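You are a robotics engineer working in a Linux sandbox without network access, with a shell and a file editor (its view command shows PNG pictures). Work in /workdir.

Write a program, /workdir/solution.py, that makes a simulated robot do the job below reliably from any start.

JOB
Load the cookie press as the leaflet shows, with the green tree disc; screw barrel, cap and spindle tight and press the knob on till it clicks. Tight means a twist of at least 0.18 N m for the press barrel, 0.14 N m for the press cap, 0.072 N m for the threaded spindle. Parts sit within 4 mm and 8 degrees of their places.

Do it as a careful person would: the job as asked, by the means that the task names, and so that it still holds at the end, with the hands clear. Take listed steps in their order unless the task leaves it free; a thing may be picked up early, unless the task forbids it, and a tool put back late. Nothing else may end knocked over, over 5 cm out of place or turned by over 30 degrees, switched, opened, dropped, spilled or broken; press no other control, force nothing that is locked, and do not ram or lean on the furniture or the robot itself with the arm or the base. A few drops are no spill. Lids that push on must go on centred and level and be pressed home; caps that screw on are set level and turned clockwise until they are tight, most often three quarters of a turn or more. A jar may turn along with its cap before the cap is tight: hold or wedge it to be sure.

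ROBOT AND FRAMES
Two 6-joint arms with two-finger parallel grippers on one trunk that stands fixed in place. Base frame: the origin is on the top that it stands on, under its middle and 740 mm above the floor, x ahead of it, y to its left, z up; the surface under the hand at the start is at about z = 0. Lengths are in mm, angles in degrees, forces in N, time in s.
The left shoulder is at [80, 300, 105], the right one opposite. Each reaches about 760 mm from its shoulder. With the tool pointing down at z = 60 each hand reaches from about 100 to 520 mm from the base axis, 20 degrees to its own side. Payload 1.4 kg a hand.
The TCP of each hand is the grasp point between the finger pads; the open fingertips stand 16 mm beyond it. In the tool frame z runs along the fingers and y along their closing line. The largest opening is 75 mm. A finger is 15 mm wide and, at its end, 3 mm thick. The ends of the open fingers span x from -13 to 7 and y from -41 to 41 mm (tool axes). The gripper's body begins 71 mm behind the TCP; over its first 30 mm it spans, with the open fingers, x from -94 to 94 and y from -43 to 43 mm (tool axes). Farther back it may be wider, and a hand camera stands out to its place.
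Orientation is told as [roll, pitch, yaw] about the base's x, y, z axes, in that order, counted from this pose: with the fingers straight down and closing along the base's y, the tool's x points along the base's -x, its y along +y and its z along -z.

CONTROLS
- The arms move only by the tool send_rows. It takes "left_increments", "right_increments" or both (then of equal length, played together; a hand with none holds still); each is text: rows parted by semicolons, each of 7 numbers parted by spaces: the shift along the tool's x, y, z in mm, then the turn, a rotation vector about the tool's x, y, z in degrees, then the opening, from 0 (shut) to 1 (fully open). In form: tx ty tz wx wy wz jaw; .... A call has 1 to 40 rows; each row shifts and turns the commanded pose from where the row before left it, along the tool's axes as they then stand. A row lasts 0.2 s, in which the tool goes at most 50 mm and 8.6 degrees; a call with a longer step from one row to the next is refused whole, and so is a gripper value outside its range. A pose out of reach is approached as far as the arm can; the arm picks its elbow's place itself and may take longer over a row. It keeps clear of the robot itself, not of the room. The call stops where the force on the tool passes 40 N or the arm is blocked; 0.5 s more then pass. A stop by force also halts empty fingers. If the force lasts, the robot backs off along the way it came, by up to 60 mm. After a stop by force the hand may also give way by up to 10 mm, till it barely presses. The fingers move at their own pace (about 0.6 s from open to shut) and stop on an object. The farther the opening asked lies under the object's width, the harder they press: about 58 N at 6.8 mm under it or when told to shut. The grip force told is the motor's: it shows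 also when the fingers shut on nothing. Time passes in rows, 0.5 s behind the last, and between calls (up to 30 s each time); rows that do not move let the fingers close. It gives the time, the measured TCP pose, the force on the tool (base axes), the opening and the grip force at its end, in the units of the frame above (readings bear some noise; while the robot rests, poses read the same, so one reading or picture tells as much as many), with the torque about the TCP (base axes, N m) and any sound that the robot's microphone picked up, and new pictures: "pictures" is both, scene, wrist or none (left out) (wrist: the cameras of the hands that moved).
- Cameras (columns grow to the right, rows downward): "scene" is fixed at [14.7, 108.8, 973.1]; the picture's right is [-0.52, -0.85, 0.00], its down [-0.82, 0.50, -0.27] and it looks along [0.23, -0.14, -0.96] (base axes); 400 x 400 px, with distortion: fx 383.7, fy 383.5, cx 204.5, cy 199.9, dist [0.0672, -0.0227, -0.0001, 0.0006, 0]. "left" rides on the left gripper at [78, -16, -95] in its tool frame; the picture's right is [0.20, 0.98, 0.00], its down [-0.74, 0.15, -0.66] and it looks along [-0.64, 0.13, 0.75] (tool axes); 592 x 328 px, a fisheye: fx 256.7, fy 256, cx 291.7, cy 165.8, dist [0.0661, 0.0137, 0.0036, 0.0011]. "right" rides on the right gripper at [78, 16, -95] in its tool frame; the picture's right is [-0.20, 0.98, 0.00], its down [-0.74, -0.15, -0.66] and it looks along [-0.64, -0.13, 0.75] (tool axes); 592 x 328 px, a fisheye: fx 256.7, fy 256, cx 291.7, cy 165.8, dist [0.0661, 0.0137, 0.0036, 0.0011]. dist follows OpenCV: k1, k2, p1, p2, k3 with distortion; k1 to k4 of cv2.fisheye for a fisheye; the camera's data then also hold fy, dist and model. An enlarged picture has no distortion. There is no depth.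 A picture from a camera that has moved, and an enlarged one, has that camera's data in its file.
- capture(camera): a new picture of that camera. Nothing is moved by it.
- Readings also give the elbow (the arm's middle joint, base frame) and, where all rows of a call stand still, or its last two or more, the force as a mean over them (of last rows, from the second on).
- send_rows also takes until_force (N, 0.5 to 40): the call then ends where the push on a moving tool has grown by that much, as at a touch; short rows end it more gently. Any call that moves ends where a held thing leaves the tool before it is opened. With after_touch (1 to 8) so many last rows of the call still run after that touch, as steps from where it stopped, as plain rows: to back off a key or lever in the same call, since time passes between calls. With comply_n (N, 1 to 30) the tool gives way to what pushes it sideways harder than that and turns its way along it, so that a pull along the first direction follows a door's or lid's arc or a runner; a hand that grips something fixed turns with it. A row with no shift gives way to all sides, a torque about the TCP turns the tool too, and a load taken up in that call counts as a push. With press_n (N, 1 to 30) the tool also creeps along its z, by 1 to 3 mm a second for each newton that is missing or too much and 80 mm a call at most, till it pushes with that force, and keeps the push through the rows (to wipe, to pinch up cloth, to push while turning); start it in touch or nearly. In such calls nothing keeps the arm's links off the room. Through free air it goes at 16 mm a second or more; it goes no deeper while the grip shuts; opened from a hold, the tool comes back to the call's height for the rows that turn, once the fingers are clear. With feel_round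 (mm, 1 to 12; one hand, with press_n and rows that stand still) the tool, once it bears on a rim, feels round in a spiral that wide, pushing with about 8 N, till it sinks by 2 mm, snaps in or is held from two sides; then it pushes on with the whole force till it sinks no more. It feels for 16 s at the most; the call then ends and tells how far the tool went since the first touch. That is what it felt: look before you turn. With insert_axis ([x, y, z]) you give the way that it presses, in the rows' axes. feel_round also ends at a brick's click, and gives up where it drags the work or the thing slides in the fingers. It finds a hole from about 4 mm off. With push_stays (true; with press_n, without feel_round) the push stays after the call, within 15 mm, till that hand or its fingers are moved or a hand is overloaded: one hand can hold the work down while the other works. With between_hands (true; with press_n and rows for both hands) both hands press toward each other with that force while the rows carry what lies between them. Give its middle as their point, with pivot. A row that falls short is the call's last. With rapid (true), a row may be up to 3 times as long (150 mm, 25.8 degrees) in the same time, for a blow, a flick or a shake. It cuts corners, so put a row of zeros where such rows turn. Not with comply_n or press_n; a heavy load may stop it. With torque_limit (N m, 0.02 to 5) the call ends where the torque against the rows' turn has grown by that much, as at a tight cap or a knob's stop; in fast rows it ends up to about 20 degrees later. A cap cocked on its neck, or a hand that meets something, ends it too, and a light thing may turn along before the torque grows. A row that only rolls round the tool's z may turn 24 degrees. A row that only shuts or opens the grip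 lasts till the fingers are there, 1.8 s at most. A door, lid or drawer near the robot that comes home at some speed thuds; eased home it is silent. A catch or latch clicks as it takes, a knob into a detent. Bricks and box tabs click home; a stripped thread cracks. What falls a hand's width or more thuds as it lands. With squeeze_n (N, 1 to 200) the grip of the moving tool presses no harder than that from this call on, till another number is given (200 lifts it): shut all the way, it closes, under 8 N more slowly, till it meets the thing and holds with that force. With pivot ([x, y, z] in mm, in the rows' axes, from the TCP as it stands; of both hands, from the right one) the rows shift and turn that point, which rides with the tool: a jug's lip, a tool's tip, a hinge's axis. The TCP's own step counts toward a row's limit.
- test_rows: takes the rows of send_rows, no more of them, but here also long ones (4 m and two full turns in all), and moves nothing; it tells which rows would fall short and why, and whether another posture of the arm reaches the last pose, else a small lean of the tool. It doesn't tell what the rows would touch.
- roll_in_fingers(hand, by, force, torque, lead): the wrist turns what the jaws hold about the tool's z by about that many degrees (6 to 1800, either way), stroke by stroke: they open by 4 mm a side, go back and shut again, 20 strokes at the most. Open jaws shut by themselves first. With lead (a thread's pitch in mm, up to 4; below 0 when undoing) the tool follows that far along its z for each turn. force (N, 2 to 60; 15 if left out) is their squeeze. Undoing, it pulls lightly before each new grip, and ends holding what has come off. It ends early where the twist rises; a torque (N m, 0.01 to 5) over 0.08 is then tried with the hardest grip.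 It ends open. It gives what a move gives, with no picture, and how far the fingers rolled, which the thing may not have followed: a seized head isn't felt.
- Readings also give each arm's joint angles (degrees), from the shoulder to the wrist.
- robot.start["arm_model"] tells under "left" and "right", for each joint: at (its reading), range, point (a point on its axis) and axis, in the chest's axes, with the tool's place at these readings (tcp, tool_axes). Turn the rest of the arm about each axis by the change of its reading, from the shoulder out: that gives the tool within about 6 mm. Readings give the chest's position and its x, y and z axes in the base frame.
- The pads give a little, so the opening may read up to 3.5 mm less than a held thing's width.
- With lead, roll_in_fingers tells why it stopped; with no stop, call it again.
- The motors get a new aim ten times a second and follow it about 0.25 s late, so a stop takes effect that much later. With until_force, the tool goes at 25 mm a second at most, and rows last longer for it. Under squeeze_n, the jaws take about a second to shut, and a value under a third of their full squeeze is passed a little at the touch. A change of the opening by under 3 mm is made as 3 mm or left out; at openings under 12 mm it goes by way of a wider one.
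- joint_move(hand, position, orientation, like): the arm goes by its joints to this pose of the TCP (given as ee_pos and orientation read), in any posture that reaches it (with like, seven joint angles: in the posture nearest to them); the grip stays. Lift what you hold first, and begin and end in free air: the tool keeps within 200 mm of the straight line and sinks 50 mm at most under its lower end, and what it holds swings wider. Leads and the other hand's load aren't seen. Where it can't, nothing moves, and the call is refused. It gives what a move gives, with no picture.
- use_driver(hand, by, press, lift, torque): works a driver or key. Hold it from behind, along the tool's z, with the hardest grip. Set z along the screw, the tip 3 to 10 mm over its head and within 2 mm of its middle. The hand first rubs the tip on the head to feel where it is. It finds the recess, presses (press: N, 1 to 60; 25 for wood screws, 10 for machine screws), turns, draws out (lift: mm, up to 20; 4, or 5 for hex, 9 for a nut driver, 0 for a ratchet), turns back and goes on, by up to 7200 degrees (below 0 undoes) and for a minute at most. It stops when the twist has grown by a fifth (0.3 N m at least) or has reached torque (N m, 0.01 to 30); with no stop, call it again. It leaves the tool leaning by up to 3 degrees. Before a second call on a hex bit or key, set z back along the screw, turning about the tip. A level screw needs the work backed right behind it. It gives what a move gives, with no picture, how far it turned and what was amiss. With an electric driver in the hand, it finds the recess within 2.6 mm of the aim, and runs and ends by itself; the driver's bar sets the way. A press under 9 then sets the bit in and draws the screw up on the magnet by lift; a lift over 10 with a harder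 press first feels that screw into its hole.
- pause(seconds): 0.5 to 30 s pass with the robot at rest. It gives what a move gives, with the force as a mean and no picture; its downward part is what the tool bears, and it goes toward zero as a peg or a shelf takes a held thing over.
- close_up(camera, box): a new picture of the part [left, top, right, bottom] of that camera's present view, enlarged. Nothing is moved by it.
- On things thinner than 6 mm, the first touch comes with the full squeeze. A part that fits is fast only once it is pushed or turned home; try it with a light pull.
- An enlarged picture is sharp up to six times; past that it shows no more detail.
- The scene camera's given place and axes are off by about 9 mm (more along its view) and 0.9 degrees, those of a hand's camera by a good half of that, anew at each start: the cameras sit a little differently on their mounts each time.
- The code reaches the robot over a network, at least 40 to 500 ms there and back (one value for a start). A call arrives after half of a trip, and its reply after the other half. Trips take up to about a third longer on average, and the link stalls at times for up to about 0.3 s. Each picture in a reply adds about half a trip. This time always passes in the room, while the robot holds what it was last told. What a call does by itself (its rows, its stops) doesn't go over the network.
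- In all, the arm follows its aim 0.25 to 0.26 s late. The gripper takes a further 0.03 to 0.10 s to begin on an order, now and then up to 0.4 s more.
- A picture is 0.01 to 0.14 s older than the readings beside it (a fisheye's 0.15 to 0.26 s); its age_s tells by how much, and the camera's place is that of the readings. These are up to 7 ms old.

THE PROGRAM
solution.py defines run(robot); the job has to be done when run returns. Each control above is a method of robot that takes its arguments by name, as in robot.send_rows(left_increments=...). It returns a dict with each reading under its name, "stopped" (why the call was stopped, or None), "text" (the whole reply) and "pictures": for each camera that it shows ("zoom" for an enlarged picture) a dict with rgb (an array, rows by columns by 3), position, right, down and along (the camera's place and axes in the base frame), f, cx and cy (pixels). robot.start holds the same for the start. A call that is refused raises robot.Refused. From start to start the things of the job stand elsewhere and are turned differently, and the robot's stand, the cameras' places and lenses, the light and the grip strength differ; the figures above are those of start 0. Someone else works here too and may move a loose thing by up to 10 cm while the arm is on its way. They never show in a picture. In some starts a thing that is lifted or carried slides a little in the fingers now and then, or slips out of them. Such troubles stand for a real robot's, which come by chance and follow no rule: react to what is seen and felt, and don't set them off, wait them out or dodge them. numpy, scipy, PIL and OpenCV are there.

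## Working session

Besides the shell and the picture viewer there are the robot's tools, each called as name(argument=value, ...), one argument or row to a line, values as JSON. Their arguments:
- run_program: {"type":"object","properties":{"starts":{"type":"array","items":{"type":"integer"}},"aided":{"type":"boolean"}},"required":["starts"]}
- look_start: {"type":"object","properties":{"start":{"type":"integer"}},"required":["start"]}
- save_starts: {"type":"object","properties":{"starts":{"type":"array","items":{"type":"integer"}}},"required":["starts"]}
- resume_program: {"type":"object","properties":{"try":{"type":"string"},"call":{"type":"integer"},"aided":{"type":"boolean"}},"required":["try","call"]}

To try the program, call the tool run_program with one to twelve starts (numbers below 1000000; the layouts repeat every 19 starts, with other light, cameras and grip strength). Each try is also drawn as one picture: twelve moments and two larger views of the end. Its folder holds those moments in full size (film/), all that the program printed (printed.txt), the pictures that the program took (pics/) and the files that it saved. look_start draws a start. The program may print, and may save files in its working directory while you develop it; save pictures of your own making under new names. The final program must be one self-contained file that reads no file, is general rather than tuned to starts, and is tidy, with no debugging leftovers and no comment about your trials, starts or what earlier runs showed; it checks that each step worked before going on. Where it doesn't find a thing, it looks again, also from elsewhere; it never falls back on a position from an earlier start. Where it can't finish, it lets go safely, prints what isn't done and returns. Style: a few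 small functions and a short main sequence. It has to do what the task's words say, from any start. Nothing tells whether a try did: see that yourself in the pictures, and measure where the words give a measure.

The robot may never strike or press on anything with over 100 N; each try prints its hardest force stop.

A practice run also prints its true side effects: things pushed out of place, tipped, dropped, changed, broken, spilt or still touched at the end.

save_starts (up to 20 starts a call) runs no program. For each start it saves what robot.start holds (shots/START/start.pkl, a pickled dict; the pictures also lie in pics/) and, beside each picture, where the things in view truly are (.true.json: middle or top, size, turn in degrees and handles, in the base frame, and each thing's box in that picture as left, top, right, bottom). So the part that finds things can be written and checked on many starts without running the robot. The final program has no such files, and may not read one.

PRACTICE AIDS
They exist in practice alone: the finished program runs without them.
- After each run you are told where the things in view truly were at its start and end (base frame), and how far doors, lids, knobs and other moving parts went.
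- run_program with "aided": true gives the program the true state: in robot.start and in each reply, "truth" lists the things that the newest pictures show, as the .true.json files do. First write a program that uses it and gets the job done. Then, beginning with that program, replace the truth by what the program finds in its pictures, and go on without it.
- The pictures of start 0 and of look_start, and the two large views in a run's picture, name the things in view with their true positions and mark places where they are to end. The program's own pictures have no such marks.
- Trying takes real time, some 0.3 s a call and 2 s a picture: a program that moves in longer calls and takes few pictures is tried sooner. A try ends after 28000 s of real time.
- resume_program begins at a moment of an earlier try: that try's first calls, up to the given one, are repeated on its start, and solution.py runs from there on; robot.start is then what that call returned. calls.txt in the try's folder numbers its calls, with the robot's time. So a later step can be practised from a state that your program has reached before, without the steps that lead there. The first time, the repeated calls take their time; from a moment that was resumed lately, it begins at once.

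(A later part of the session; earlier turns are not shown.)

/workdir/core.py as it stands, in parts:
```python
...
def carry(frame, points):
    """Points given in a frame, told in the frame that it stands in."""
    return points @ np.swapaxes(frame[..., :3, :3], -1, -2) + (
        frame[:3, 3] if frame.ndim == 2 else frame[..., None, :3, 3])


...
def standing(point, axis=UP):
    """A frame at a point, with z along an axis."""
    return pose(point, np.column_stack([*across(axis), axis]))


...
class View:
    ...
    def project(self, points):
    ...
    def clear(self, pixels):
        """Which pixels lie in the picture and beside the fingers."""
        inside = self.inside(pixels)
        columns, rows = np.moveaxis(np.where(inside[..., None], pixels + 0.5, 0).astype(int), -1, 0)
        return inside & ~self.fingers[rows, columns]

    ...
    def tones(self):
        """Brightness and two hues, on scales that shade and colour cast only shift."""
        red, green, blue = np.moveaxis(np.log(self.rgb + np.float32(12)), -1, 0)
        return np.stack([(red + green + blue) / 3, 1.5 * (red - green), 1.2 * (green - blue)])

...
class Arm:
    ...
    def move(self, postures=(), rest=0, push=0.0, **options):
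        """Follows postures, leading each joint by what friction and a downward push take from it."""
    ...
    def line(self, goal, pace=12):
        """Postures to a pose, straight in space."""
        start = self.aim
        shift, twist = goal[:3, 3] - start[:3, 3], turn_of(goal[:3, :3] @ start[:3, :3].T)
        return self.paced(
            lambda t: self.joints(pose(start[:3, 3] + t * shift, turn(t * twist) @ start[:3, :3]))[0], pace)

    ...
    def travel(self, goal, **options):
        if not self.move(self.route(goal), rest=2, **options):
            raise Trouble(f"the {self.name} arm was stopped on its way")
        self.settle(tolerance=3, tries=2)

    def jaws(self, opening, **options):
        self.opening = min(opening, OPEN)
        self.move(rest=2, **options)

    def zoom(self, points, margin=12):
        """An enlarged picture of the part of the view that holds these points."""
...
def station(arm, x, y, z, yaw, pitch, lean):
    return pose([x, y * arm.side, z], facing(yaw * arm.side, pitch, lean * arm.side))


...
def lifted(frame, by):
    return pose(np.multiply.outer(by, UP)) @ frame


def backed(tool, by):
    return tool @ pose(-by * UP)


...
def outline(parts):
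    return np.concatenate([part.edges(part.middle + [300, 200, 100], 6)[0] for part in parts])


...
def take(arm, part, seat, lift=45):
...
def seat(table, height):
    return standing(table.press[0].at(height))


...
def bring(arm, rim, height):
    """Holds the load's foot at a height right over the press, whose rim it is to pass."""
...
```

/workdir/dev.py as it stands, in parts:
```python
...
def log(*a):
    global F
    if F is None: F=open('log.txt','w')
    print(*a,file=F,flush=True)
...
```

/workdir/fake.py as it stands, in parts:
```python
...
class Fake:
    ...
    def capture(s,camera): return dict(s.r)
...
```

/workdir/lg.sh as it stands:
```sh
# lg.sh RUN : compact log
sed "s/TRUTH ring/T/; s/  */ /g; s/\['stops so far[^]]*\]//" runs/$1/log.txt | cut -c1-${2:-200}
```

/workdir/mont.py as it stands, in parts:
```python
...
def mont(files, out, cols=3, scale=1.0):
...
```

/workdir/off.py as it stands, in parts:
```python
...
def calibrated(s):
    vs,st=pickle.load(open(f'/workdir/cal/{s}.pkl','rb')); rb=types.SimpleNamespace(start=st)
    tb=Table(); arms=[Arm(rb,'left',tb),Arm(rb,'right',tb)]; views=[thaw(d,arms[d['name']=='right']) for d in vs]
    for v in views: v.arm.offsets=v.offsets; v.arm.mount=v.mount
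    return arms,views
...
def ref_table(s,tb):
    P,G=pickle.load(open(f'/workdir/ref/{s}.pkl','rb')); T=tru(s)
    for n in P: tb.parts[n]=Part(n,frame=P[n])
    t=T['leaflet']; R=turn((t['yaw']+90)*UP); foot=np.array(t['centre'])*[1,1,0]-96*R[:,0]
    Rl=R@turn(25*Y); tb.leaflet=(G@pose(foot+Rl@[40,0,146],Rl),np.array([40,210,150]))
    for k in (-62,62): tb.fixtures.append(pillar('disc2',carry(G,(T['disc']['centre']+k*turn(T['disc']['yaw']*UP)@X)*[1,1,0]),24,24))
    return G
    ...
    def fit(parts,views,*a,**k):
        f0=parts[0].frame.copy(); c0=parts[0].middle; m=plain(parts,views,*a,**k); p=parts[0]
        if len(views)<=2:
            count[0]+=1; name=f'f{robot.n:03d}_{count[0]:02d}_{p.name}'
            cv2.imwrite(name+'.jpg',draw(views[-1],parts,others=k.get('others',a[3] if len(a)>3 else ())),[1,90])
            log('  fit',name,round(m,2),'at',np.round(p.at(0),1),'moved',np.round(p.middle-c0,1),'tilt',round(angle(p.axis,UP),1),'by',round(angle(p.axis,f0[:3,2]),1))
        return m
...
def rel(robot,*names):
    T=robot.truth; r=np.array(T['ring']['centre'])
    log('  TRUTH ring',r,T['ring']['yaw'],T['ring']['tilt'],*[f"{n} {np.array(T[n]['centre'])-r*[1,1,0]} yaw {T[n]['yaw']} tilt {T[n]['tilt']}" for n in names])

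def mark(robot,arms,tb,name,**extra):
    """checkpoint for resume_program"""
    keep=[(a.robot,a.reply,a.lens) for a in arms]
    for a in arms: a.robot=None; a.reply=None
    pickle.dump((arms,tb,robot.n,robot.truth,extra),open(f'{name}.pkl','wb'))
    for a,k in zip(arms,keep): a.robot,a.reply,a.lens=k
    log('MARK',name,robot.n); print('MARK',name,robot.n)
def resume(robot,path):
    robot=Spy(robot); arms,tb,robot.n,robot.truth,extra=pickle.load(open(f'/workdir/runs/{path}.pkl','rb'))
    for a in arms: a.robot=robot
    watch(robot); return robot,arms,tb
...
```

```bash
cd /workdir
cat > solution.py <<'E'
import sys; sys.path.insert(0,'/workdir')
from off import *
def run(robot):
    robot,arms,tb=resume(robot,'021_start2/spindle_tight'); L,R=arms; P=tb.parts; ring=P['ring']; b=P['barrel']
    def peek(*n): robot.capture(camera='scene'); rel(robot,*n)
    tb.press.append(P['spindle'])
    def restack(at,h):
        for p,z in zip(tb.press,(0,10,12.4,12.4,91.4,106,112)): p.frame=standing(at+(z-h)*UP)
    restack(P['spindle'].at(0),112); R.opening=OPEN; R.move(R.line(backed(R.aim,35),8),rest=1)
    for k in (5,2): core.fit(tb.press,[R.zoom(outline(tb.press))],k,0.5)
    log('KNOB'); d=P['knob']; take(R,d,seat(tb,215)); peek('knob')
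    g=bring(R,226,218); peek('knob','spindle'); mark(robot,arms,tb,'knob_over')
    for k in range(6):
        R.move(R.line(lifted(g,-2*k),3),rest=2); log('foot',d.at(0)-ring.at(0)); peek('knob')
        if R.force[2]>7: break
    for f in (8,12,16,20,24,28):
        R.move(rest=2,push=f); log('foot',d.at(0)-ring.at(0),R.reply.keys() if f==8 else ''); peek('knob')
    R.move(rest=3,push=[20,14,7,0]); R.load=None; R.jaws(OPEN); R.move(R.line(backed(R.aim,40),8)); R.zoom(outline([d,P['spindle']])); peek('knob','spindle')
    R.travel(station(R,*PARKING))
E
OMP_NUM_THREADS=1 python fake.py 2 | tail -5
```

```text
MARK knob_over 505
sim 44.99999999999999 cpu 3.953188180923462
```

resume_program(
  try="021_start2",
  call=487,
  aided=true,
)

```text
start 2: the program ran to its end; ended at 775 s after 52 calls; force stops 0; side effects: none; picture: runs/022_start2/film.png
truly, at the start (base frame, mm): press nose ring middle [235.0, -29.0, 11.0], turned -80.0 degrees; tree disc middle [235.0, 160.0, 23.0], turned -90.0 degrees; chilled dough log middle [335.0, 205.0, 47.0], turned -90.0 degrees; piston middle [186.0, -138.0, 19.0], turned 134.0 degrees; press barrel middle [351.0, 135.0, 32.0], turned 89.0 degrees; press cap middle [356.0, -181.0, 21.0], turned -130.0 degrees; threaded spindle middle [327.0, -247.0, 62.0], turned -89.0 degrees; press knob middle [245.0, -216.0, 18.0], turned -45.0 degrees; parts board middle [275.0, -198.0, 18.0], turned -89.0 degrees; star disc middle [235.0, 222.0, 23.0], turned -90.0 degrees; disc board middle [290.0, 160.0, 11.0], turned -90.0 degrees; cross disc middle [235.0, 98.0, 23.0], turned -90.0 degrees; leaflet middle [534.0, -17.0, 133.0], turned -94.0 degrees
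truly, at the end (base frame, mm): press nose ring middle [207.0, -59.0, 11.0], turned 16.0 degrees; press barrel middle [207.0, -59.0, 65.0], turned -19.0 degrees; press cap middle [207.0, -59.0, 119.0], turned 116.0 degrees; threaded spindle middle [207.0, -59.0, 166.0], turned -61.0 degrees; press knob middle [207.0, -59.0, 218.0], turned 23.0 degrees; star disc middle [235.0, 222.0, 23.0], turned -90.0 degrees; parts board middle [275.0, -198.0, 18.0], turned -89.0 degrees; disc board middle [290.0, 160.0, 11.0], turned -90.0 degrees; cross disc middle [235.0, 98.0, 23.0], turned -90.0 degrees; leaflet middle [534.0, -17.0, 133.0], turned -94.0 degrees
MARK knob_over 509
```

```bash
cd /workdir && sh lg.sh 022_start2 260 | sed -n '/KNOB/,$p' | grep -vE "#(49|50[0-7])"; python mont.py tmp/m.png 5 0.45 $(ls runs/022_start2/f*_*.jpg | sed -n '2,8p') $(ls runs/022_start2/pics/*zoom.png | tail -1) $(ls runs/022_start2/film/* | tail -2)
```

```text
KNOB
 fit f492_03_knob 0.7 at [ 236.3 -222. 10.1] moved [ 2.5 0.1 -2.8] tilt 0.2 by 0.2
 fit f499_04_knob 0.81 at [ 235.9 -220.9 56.1] moved [-0.3 -0.4 0.5] tilt 0.6 by 0.2
 T [207. -59. 11.] 16.0 0 knob [ 37. -157. 64.] yaw -45.0 tilt 1
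 fit f503_05_knob 0.77 at [201.6 -63.8 237.9] moved [ 0.1 0. -0. ] tilt 0.2 by 0.2
 fit f503_06_ring 0.64 at [203.7 -62.1 1.4] moved [ 1.2 0.2 -1.2] tilt 0.3 by 0.0
 fit f505_07_knob 0.77 at [202.2 -63.1 237.6] moved [-0.1 -0.1 -0. ] tilt 0.1 by 0.1
 fit f505_08_ring 0.66 at [203.8 -61.7 1.6] moved [0.1 0.4 0.2] tilt 0.4 by 0.0
 #508 750.7 r n3 [201.1, -49.2, 258.3] [0.4, -32.0, 61.1] F [-2.58, -1.5, -4.47] [-0.07, 0.01, -0.11] w 42.2 57.7 
 T [207. -59. 11.] 16.0 0 knob [ -1. 1. 241.] yaw 23.0 tilt 1 spindle [ 0. 0. 166.] yaw -61.0 tilt 0
MARK knob_over 509
 #510 752.7 r n7 [201.2, -50.8, 245.3] [0.4, -32.0, 61.1] F [1.54, 3.82, 4.19] [-0.12, 0.02, -0.1] w 42.2 58.5 
foot [ 1.51 -0.94 218.11]
 T [207. -59. 11.] 16.0 0 knob [ 0. 0. 228.] yaw 23.0 tilt 1
 #512 754.0 r n3 [200.8, -50.9, 243.4] [0.4, -32.0, 61.2] F [1.81, 3.86, 4.25] [-0.1, 0.04, -0.05] w 42.2 58.1 
foot [ 1.1 -1.04 216.21]
 T [207. -59. 11.] 16.0 0 knob [ 0. 0. 226.] yaw 23.0 tilt 1
 #514 755.2 r n3 [201.0, -50.7, 241.8] [0.4, -32.0, 61.1] F [1.39, 3.96, 4.43] [-0.12, 0.01, -0.07] w 42.2 58.2 
foot [ 1.31 -0.87 214.61]
 T [207. -59. 11.] 16.0 0 knob [ 0. 0. 224.] yaw 23.0 tilt 1
 #516 756.4 r n3 [200.5, -50.1, 239.4] [0.4, -32.0, 61.3] F [1.87, 3.74, 4.06] [-0.09, 0.03, -0.08] w 42.2 58.3 
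foot [ 0.83 -0.27 212.21]
 T [207. -59. 11.] 16.0 0 knob [ 0. 0. 222.] yaw 23.0 tilt 1
 #518 757.7 r n3 [200.8, -50.5, 237.5] [0.4, -32.0, 61.2] F [1.58, 3.36, 4.25] [-0.09, -0.03, -0.11] w 42.2 57.6 
foot [ 1.1 -0.69 210.31]
 T [207. -59. 11.] 16.0 0 knob [ 0. 0. 220.] yaw 23.0 tilt 1
 #520 758.9 r n3 [201.3, -50.4, 236.8] [0.5, -32.2, 61.2] F [1.49, 3.14, 5.63] [-0.12, 0.03, -0.06] w 42.2 57.8 
foot [ 1.59 -0.5 209.57]
 T [207. -59. 11.] 16.0 0 knob [ 0. 0. 220.] yaw 23.0 tilt 1
 #522 760.1 r n3 [199.9, -50.3, 235.8] [0.6, -32.0, 61.2] F [0.07, 0.72, 8.62] [-0.05, 0.08, -0.1] w 42.2 57.6 
foot [ 0.16 -0.44 208.61] dict_keys(['stopped', 'text', 'clock', 'left_ee_pos', 'left_orientation', 'left_force', 'left_mean force', 'left_moment', 'left_grip_width', 'left_finger_force', 'left_joint angles', 'left_elbow', 'right_ee_pos', 'right_orientation', 
 T [207. -59. 11.] 16.0 0 knob [ 0. 0. 219.] yaw 23.0 tilt 1
 #524 761.4 r n3 [199.1, -51.3, 235.2] [0.7, -32.0, 61.2] F [1.57, 1.98, 12.54] [-0.06, 0.12, -0.07] w 42.2 58.0 
foot [ -0.7 -1.4 208.01] 
 T [207. -59. 11.] 16.0 0 knob [ 0. 0. 219.] yaw 23.0 tilt 1
 #526 762.6 r n3 [199.1, -52.7, 234.4] [1.0, -31.6, 61.0] F [-1.55, 0.01, 12.2] [-0.03, 0.03, -0.07] w 42.2 58.1 
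foot [ -0.97 -2.86 207.28] 
 T [207. -59. 11.] 16.0 0 knob [ 0. 0. 219.] yaw 23.0 tilt 1
 #528 763.9 r n3 [197.4, -52.3, 233.7] [0.9, -31.2, 61.3] F [0.59, -0.29, 14.19] [0.09, 0.05, 0.05] w 42.2 58.0 
foot [ -2.65 -2.61 206.65] 
 T [207. -59. 11.] 16.0 0 knob [ -1. -1. 219.] yaw 23.0 tilt 1
 #530 765.1 r n3 [196.6, -52.9, 231.0] [1.1, -30.7, 61.2] F [1.45, 1.91, 17.55] [0.05, 0.06, -0.01] w 42.2 57.7 ['heard: snap']
foot [ -3.64 -3.34 204.04] 
 T [207. -59. 11.] 16.0 0 knob [ -1. -1. 218.] yaw 23.0 tilt 1
 #532 766.4 r n3 [196.1, -53.8, 228.7] [1.2, -30.1, 61.1] F [0.81, 1.71, 16.9] [0.23, -0.05, -0.01] w 42.2 57.9 
foot [ -4.33 -4.43 201.85] 
 T [207. -59. 11.] 16.0 1 knob [ -2. -2. 218.] yaw 23.0 tilt 1
 #534 767.8 r n4 [199.8, -51.5, 235.8] [0.8, -32.1, 61.1] F [1.4, 2.8, 4.1] [-0.17, 0.16, -0.03] w 42.2 58.3 
 #535 769.2 r n3 [200.0, -51.7, 235.8] [0.7, -32.4, 61.2] F [1.18, 3.32, 4.29] [-0.02, 0.08, -0.06] w 75.0 0.1 
 #536 771.0 r n6 [191.5, -65.9, 271.0] [0.7, -32.7, 61.3] F [-1.8, -1.0, -5.3] [0.09, -0.02, -0.04] w 75.0 0.0 
 T [207. -59. 11.] 16.0 0 knob [ 0. 0. 218.] yaw 23.0 tilt 0 spindle [ 0. 0. 166.] yaw -61.0 tilt 0
 #539 774.6 r n14 [243.4, -338.4, 212.9] [-0.1, -23.6, -4.1] F [0.89, 0.21, 0.8] [0.06, -0.08, -0.07] w 75.0 0.0 
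```

View /workdir/tmp/m.png

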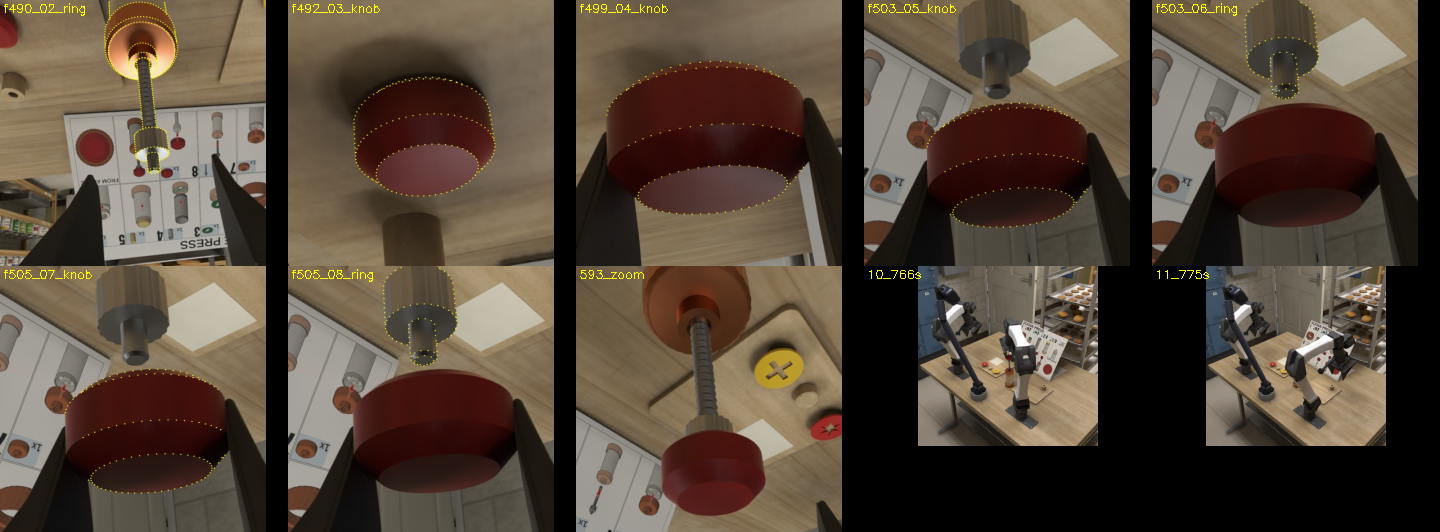

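```bash
cd /workdir
cat > t_view.py <<'E'
from off import *
s=int(sys.argv[1]); arms,views=calibrated(s)
mont([v.rgb[::-1,::-1,::-1].copy() for v in views],'tmp/m.png',3,0.85)
E
python t_view.py 6
```

```text
(no output)
```

View /workdir/tmp/m.png

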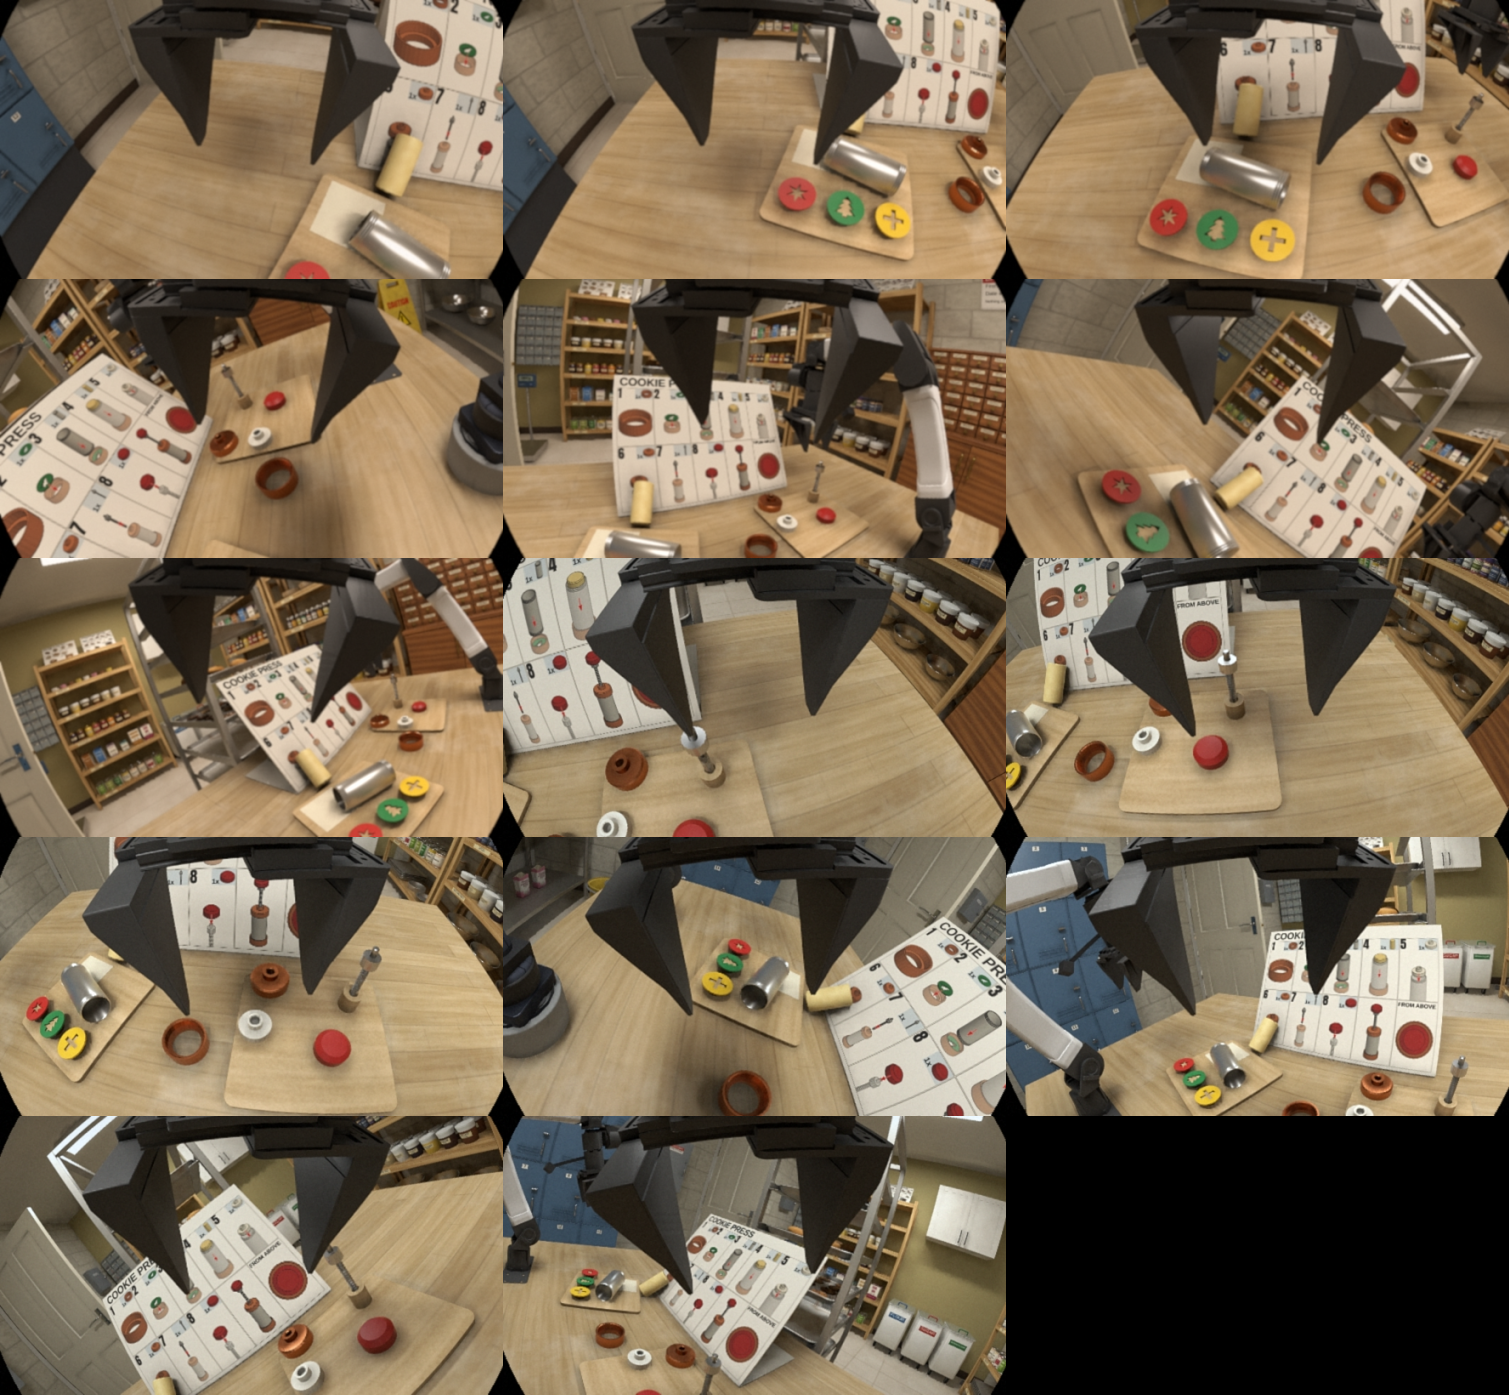

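```bash
cd /workdir && cat > t_col.py <<'E'
from off import *
C={}
gx,gy=np.meshgrid(np.arange(120,400,8.),np.arange(-380,380,8.)); G=np.stack([gx,gy,0*gx+4],-1).reshape(-1,3)
def samp(v,P):
    px=v.project(P); ok=v.clear(px); u=np.rint(px[ok]).astype(int); return v.tones[:,u[:,1],u[:,0]].T
W=[]
for s in range(19):
    arms,views=calibrated(s); tb=arms[0].table; ref_table(s,tb)
    for v in views:
        t=samp(v,G)
        if len(t)<100: continue
        wood=np.median(t,0); W.append(wood); C.setdefault('wood',[]).append(t[::20]-wood)
        for n,p in [*tb.parts.items(),('d1',tb.fixtures[-1]),('d2',tb.fixtures[-2])]:
            P=np.random.default_rng(0).uniform([-30,-30,0],[30,30,p.height],(4000,3)); P=carry(p.frame,P); P=P[p.gap(P)<-0.5][:60]
            if n in('d1','d2'): P=P[P[:,2]>20]
            C.setdefault(n,[]).append(samp(v,P)-wood)
print('wood',np.mean(W,0),np.std(W,0))
im=np.full((700,900,3),255,np.uint8)
cols=dict(wood=(150,150,150),ring=(0,100,255),cap=(0,50,150),disc=(0,200,0),barrel=(255,0,0),dough=(0,200,200),piston=(255,200,0),spindle=(200,0,200),knob=(0,0,255),d1=(0,0,0),d2=(0,0,0))
for n,c in cols.items():
    A=np.concatenate(C[n]); print(n,len(A),*[np.percentile(A[:,k],[10,25,50,75,90]) for k in range(3)])
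    for a in A[np.random.permutation(len(A))[:1200]]: cv2.circle(im,(int(400+a[1]*200),int(450-a[2]*280)),1,c,-1)
cv2.imwrite('tmp/m.png',im)
E
OMP_NUM_THREADS=1 python t_col.py
```

```text
wood [4.96 0.28 0.36] [0.12 0.06 0.05]
wood 23949 [-0.42 -0.14 -0.    0.09  0.18] [-0.06 -0.02 -0.    0.02  0.06] [-0.09 -0.03  0.    0.03  0.07]
ring 9327 [-1.23 -1.08 -0.85 -0.67 -0.55] [0.45 0.55 0.66 0.74 0.87] [0.15 0.22 0.32 0.44 0.54]
cap 11524 [-1.19 -0.99 -0.77 -0.58 -0.3 ] [0.39 0.5  0.58 0.68 0.77] [0.1  0.18 0.26 0.38 0.51]
disc 8186 [-0.51 -0.44 -0.39 -0.29  0.07] [-1.3  -1.2  -1.06 -0.74 -0.15] [-0.    0.15  0.22  0.26  0.29]
barrel 11886 [-0.43 -0.26 -0.14  0.04  0.27] [-0.19 -0.15 -0.11 -0.02  0.03] [-0.27 -0.23 -0.17 -0.05  0.02]
dough 10763 [-0.33 -0.21 -0.09  0.07  0.36] [-0.12 -0.05  0.01  0.03  0.06] [0.03 0.09 0.18 0.21 0.24]
piston 8868 [-0.25 -0.01  0.23  0.39  0.47] [-0.21 -0.19 -0.17 -0.14 -0.07] [-0.27 -0.25 -0.23 -0.19 -0.12]
spindle 9984 [-0.66 -0.51 -0.35 -0.23 -0.11] [-0.14 -0.08 -0.02  0.02  0.06] [-0.23 -0.16 -0.09 -0.03  0.02]
knob 7899 [-0.92 -0.68 -0.53 -0.41 -0.3 ] [0.74 0.97 1.16 1.31 1.41] [-0.27 -0.25 -0.21 -0.12 -0.02]
d1 2144 [-0.28 -0.04  0.04  0.09  0.14] [-0.04  0.01  0.03  0.06  0.08] [0.33 0.56 0.77 0.91 1.01]
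d2 2007 [-0.56 -0.46 -0.39 -0.28 -0.09] [0.32 0.78 1.12 1.27 1.36] [-0.22 -0.19 -0.15 -0.06 -0.02]
```

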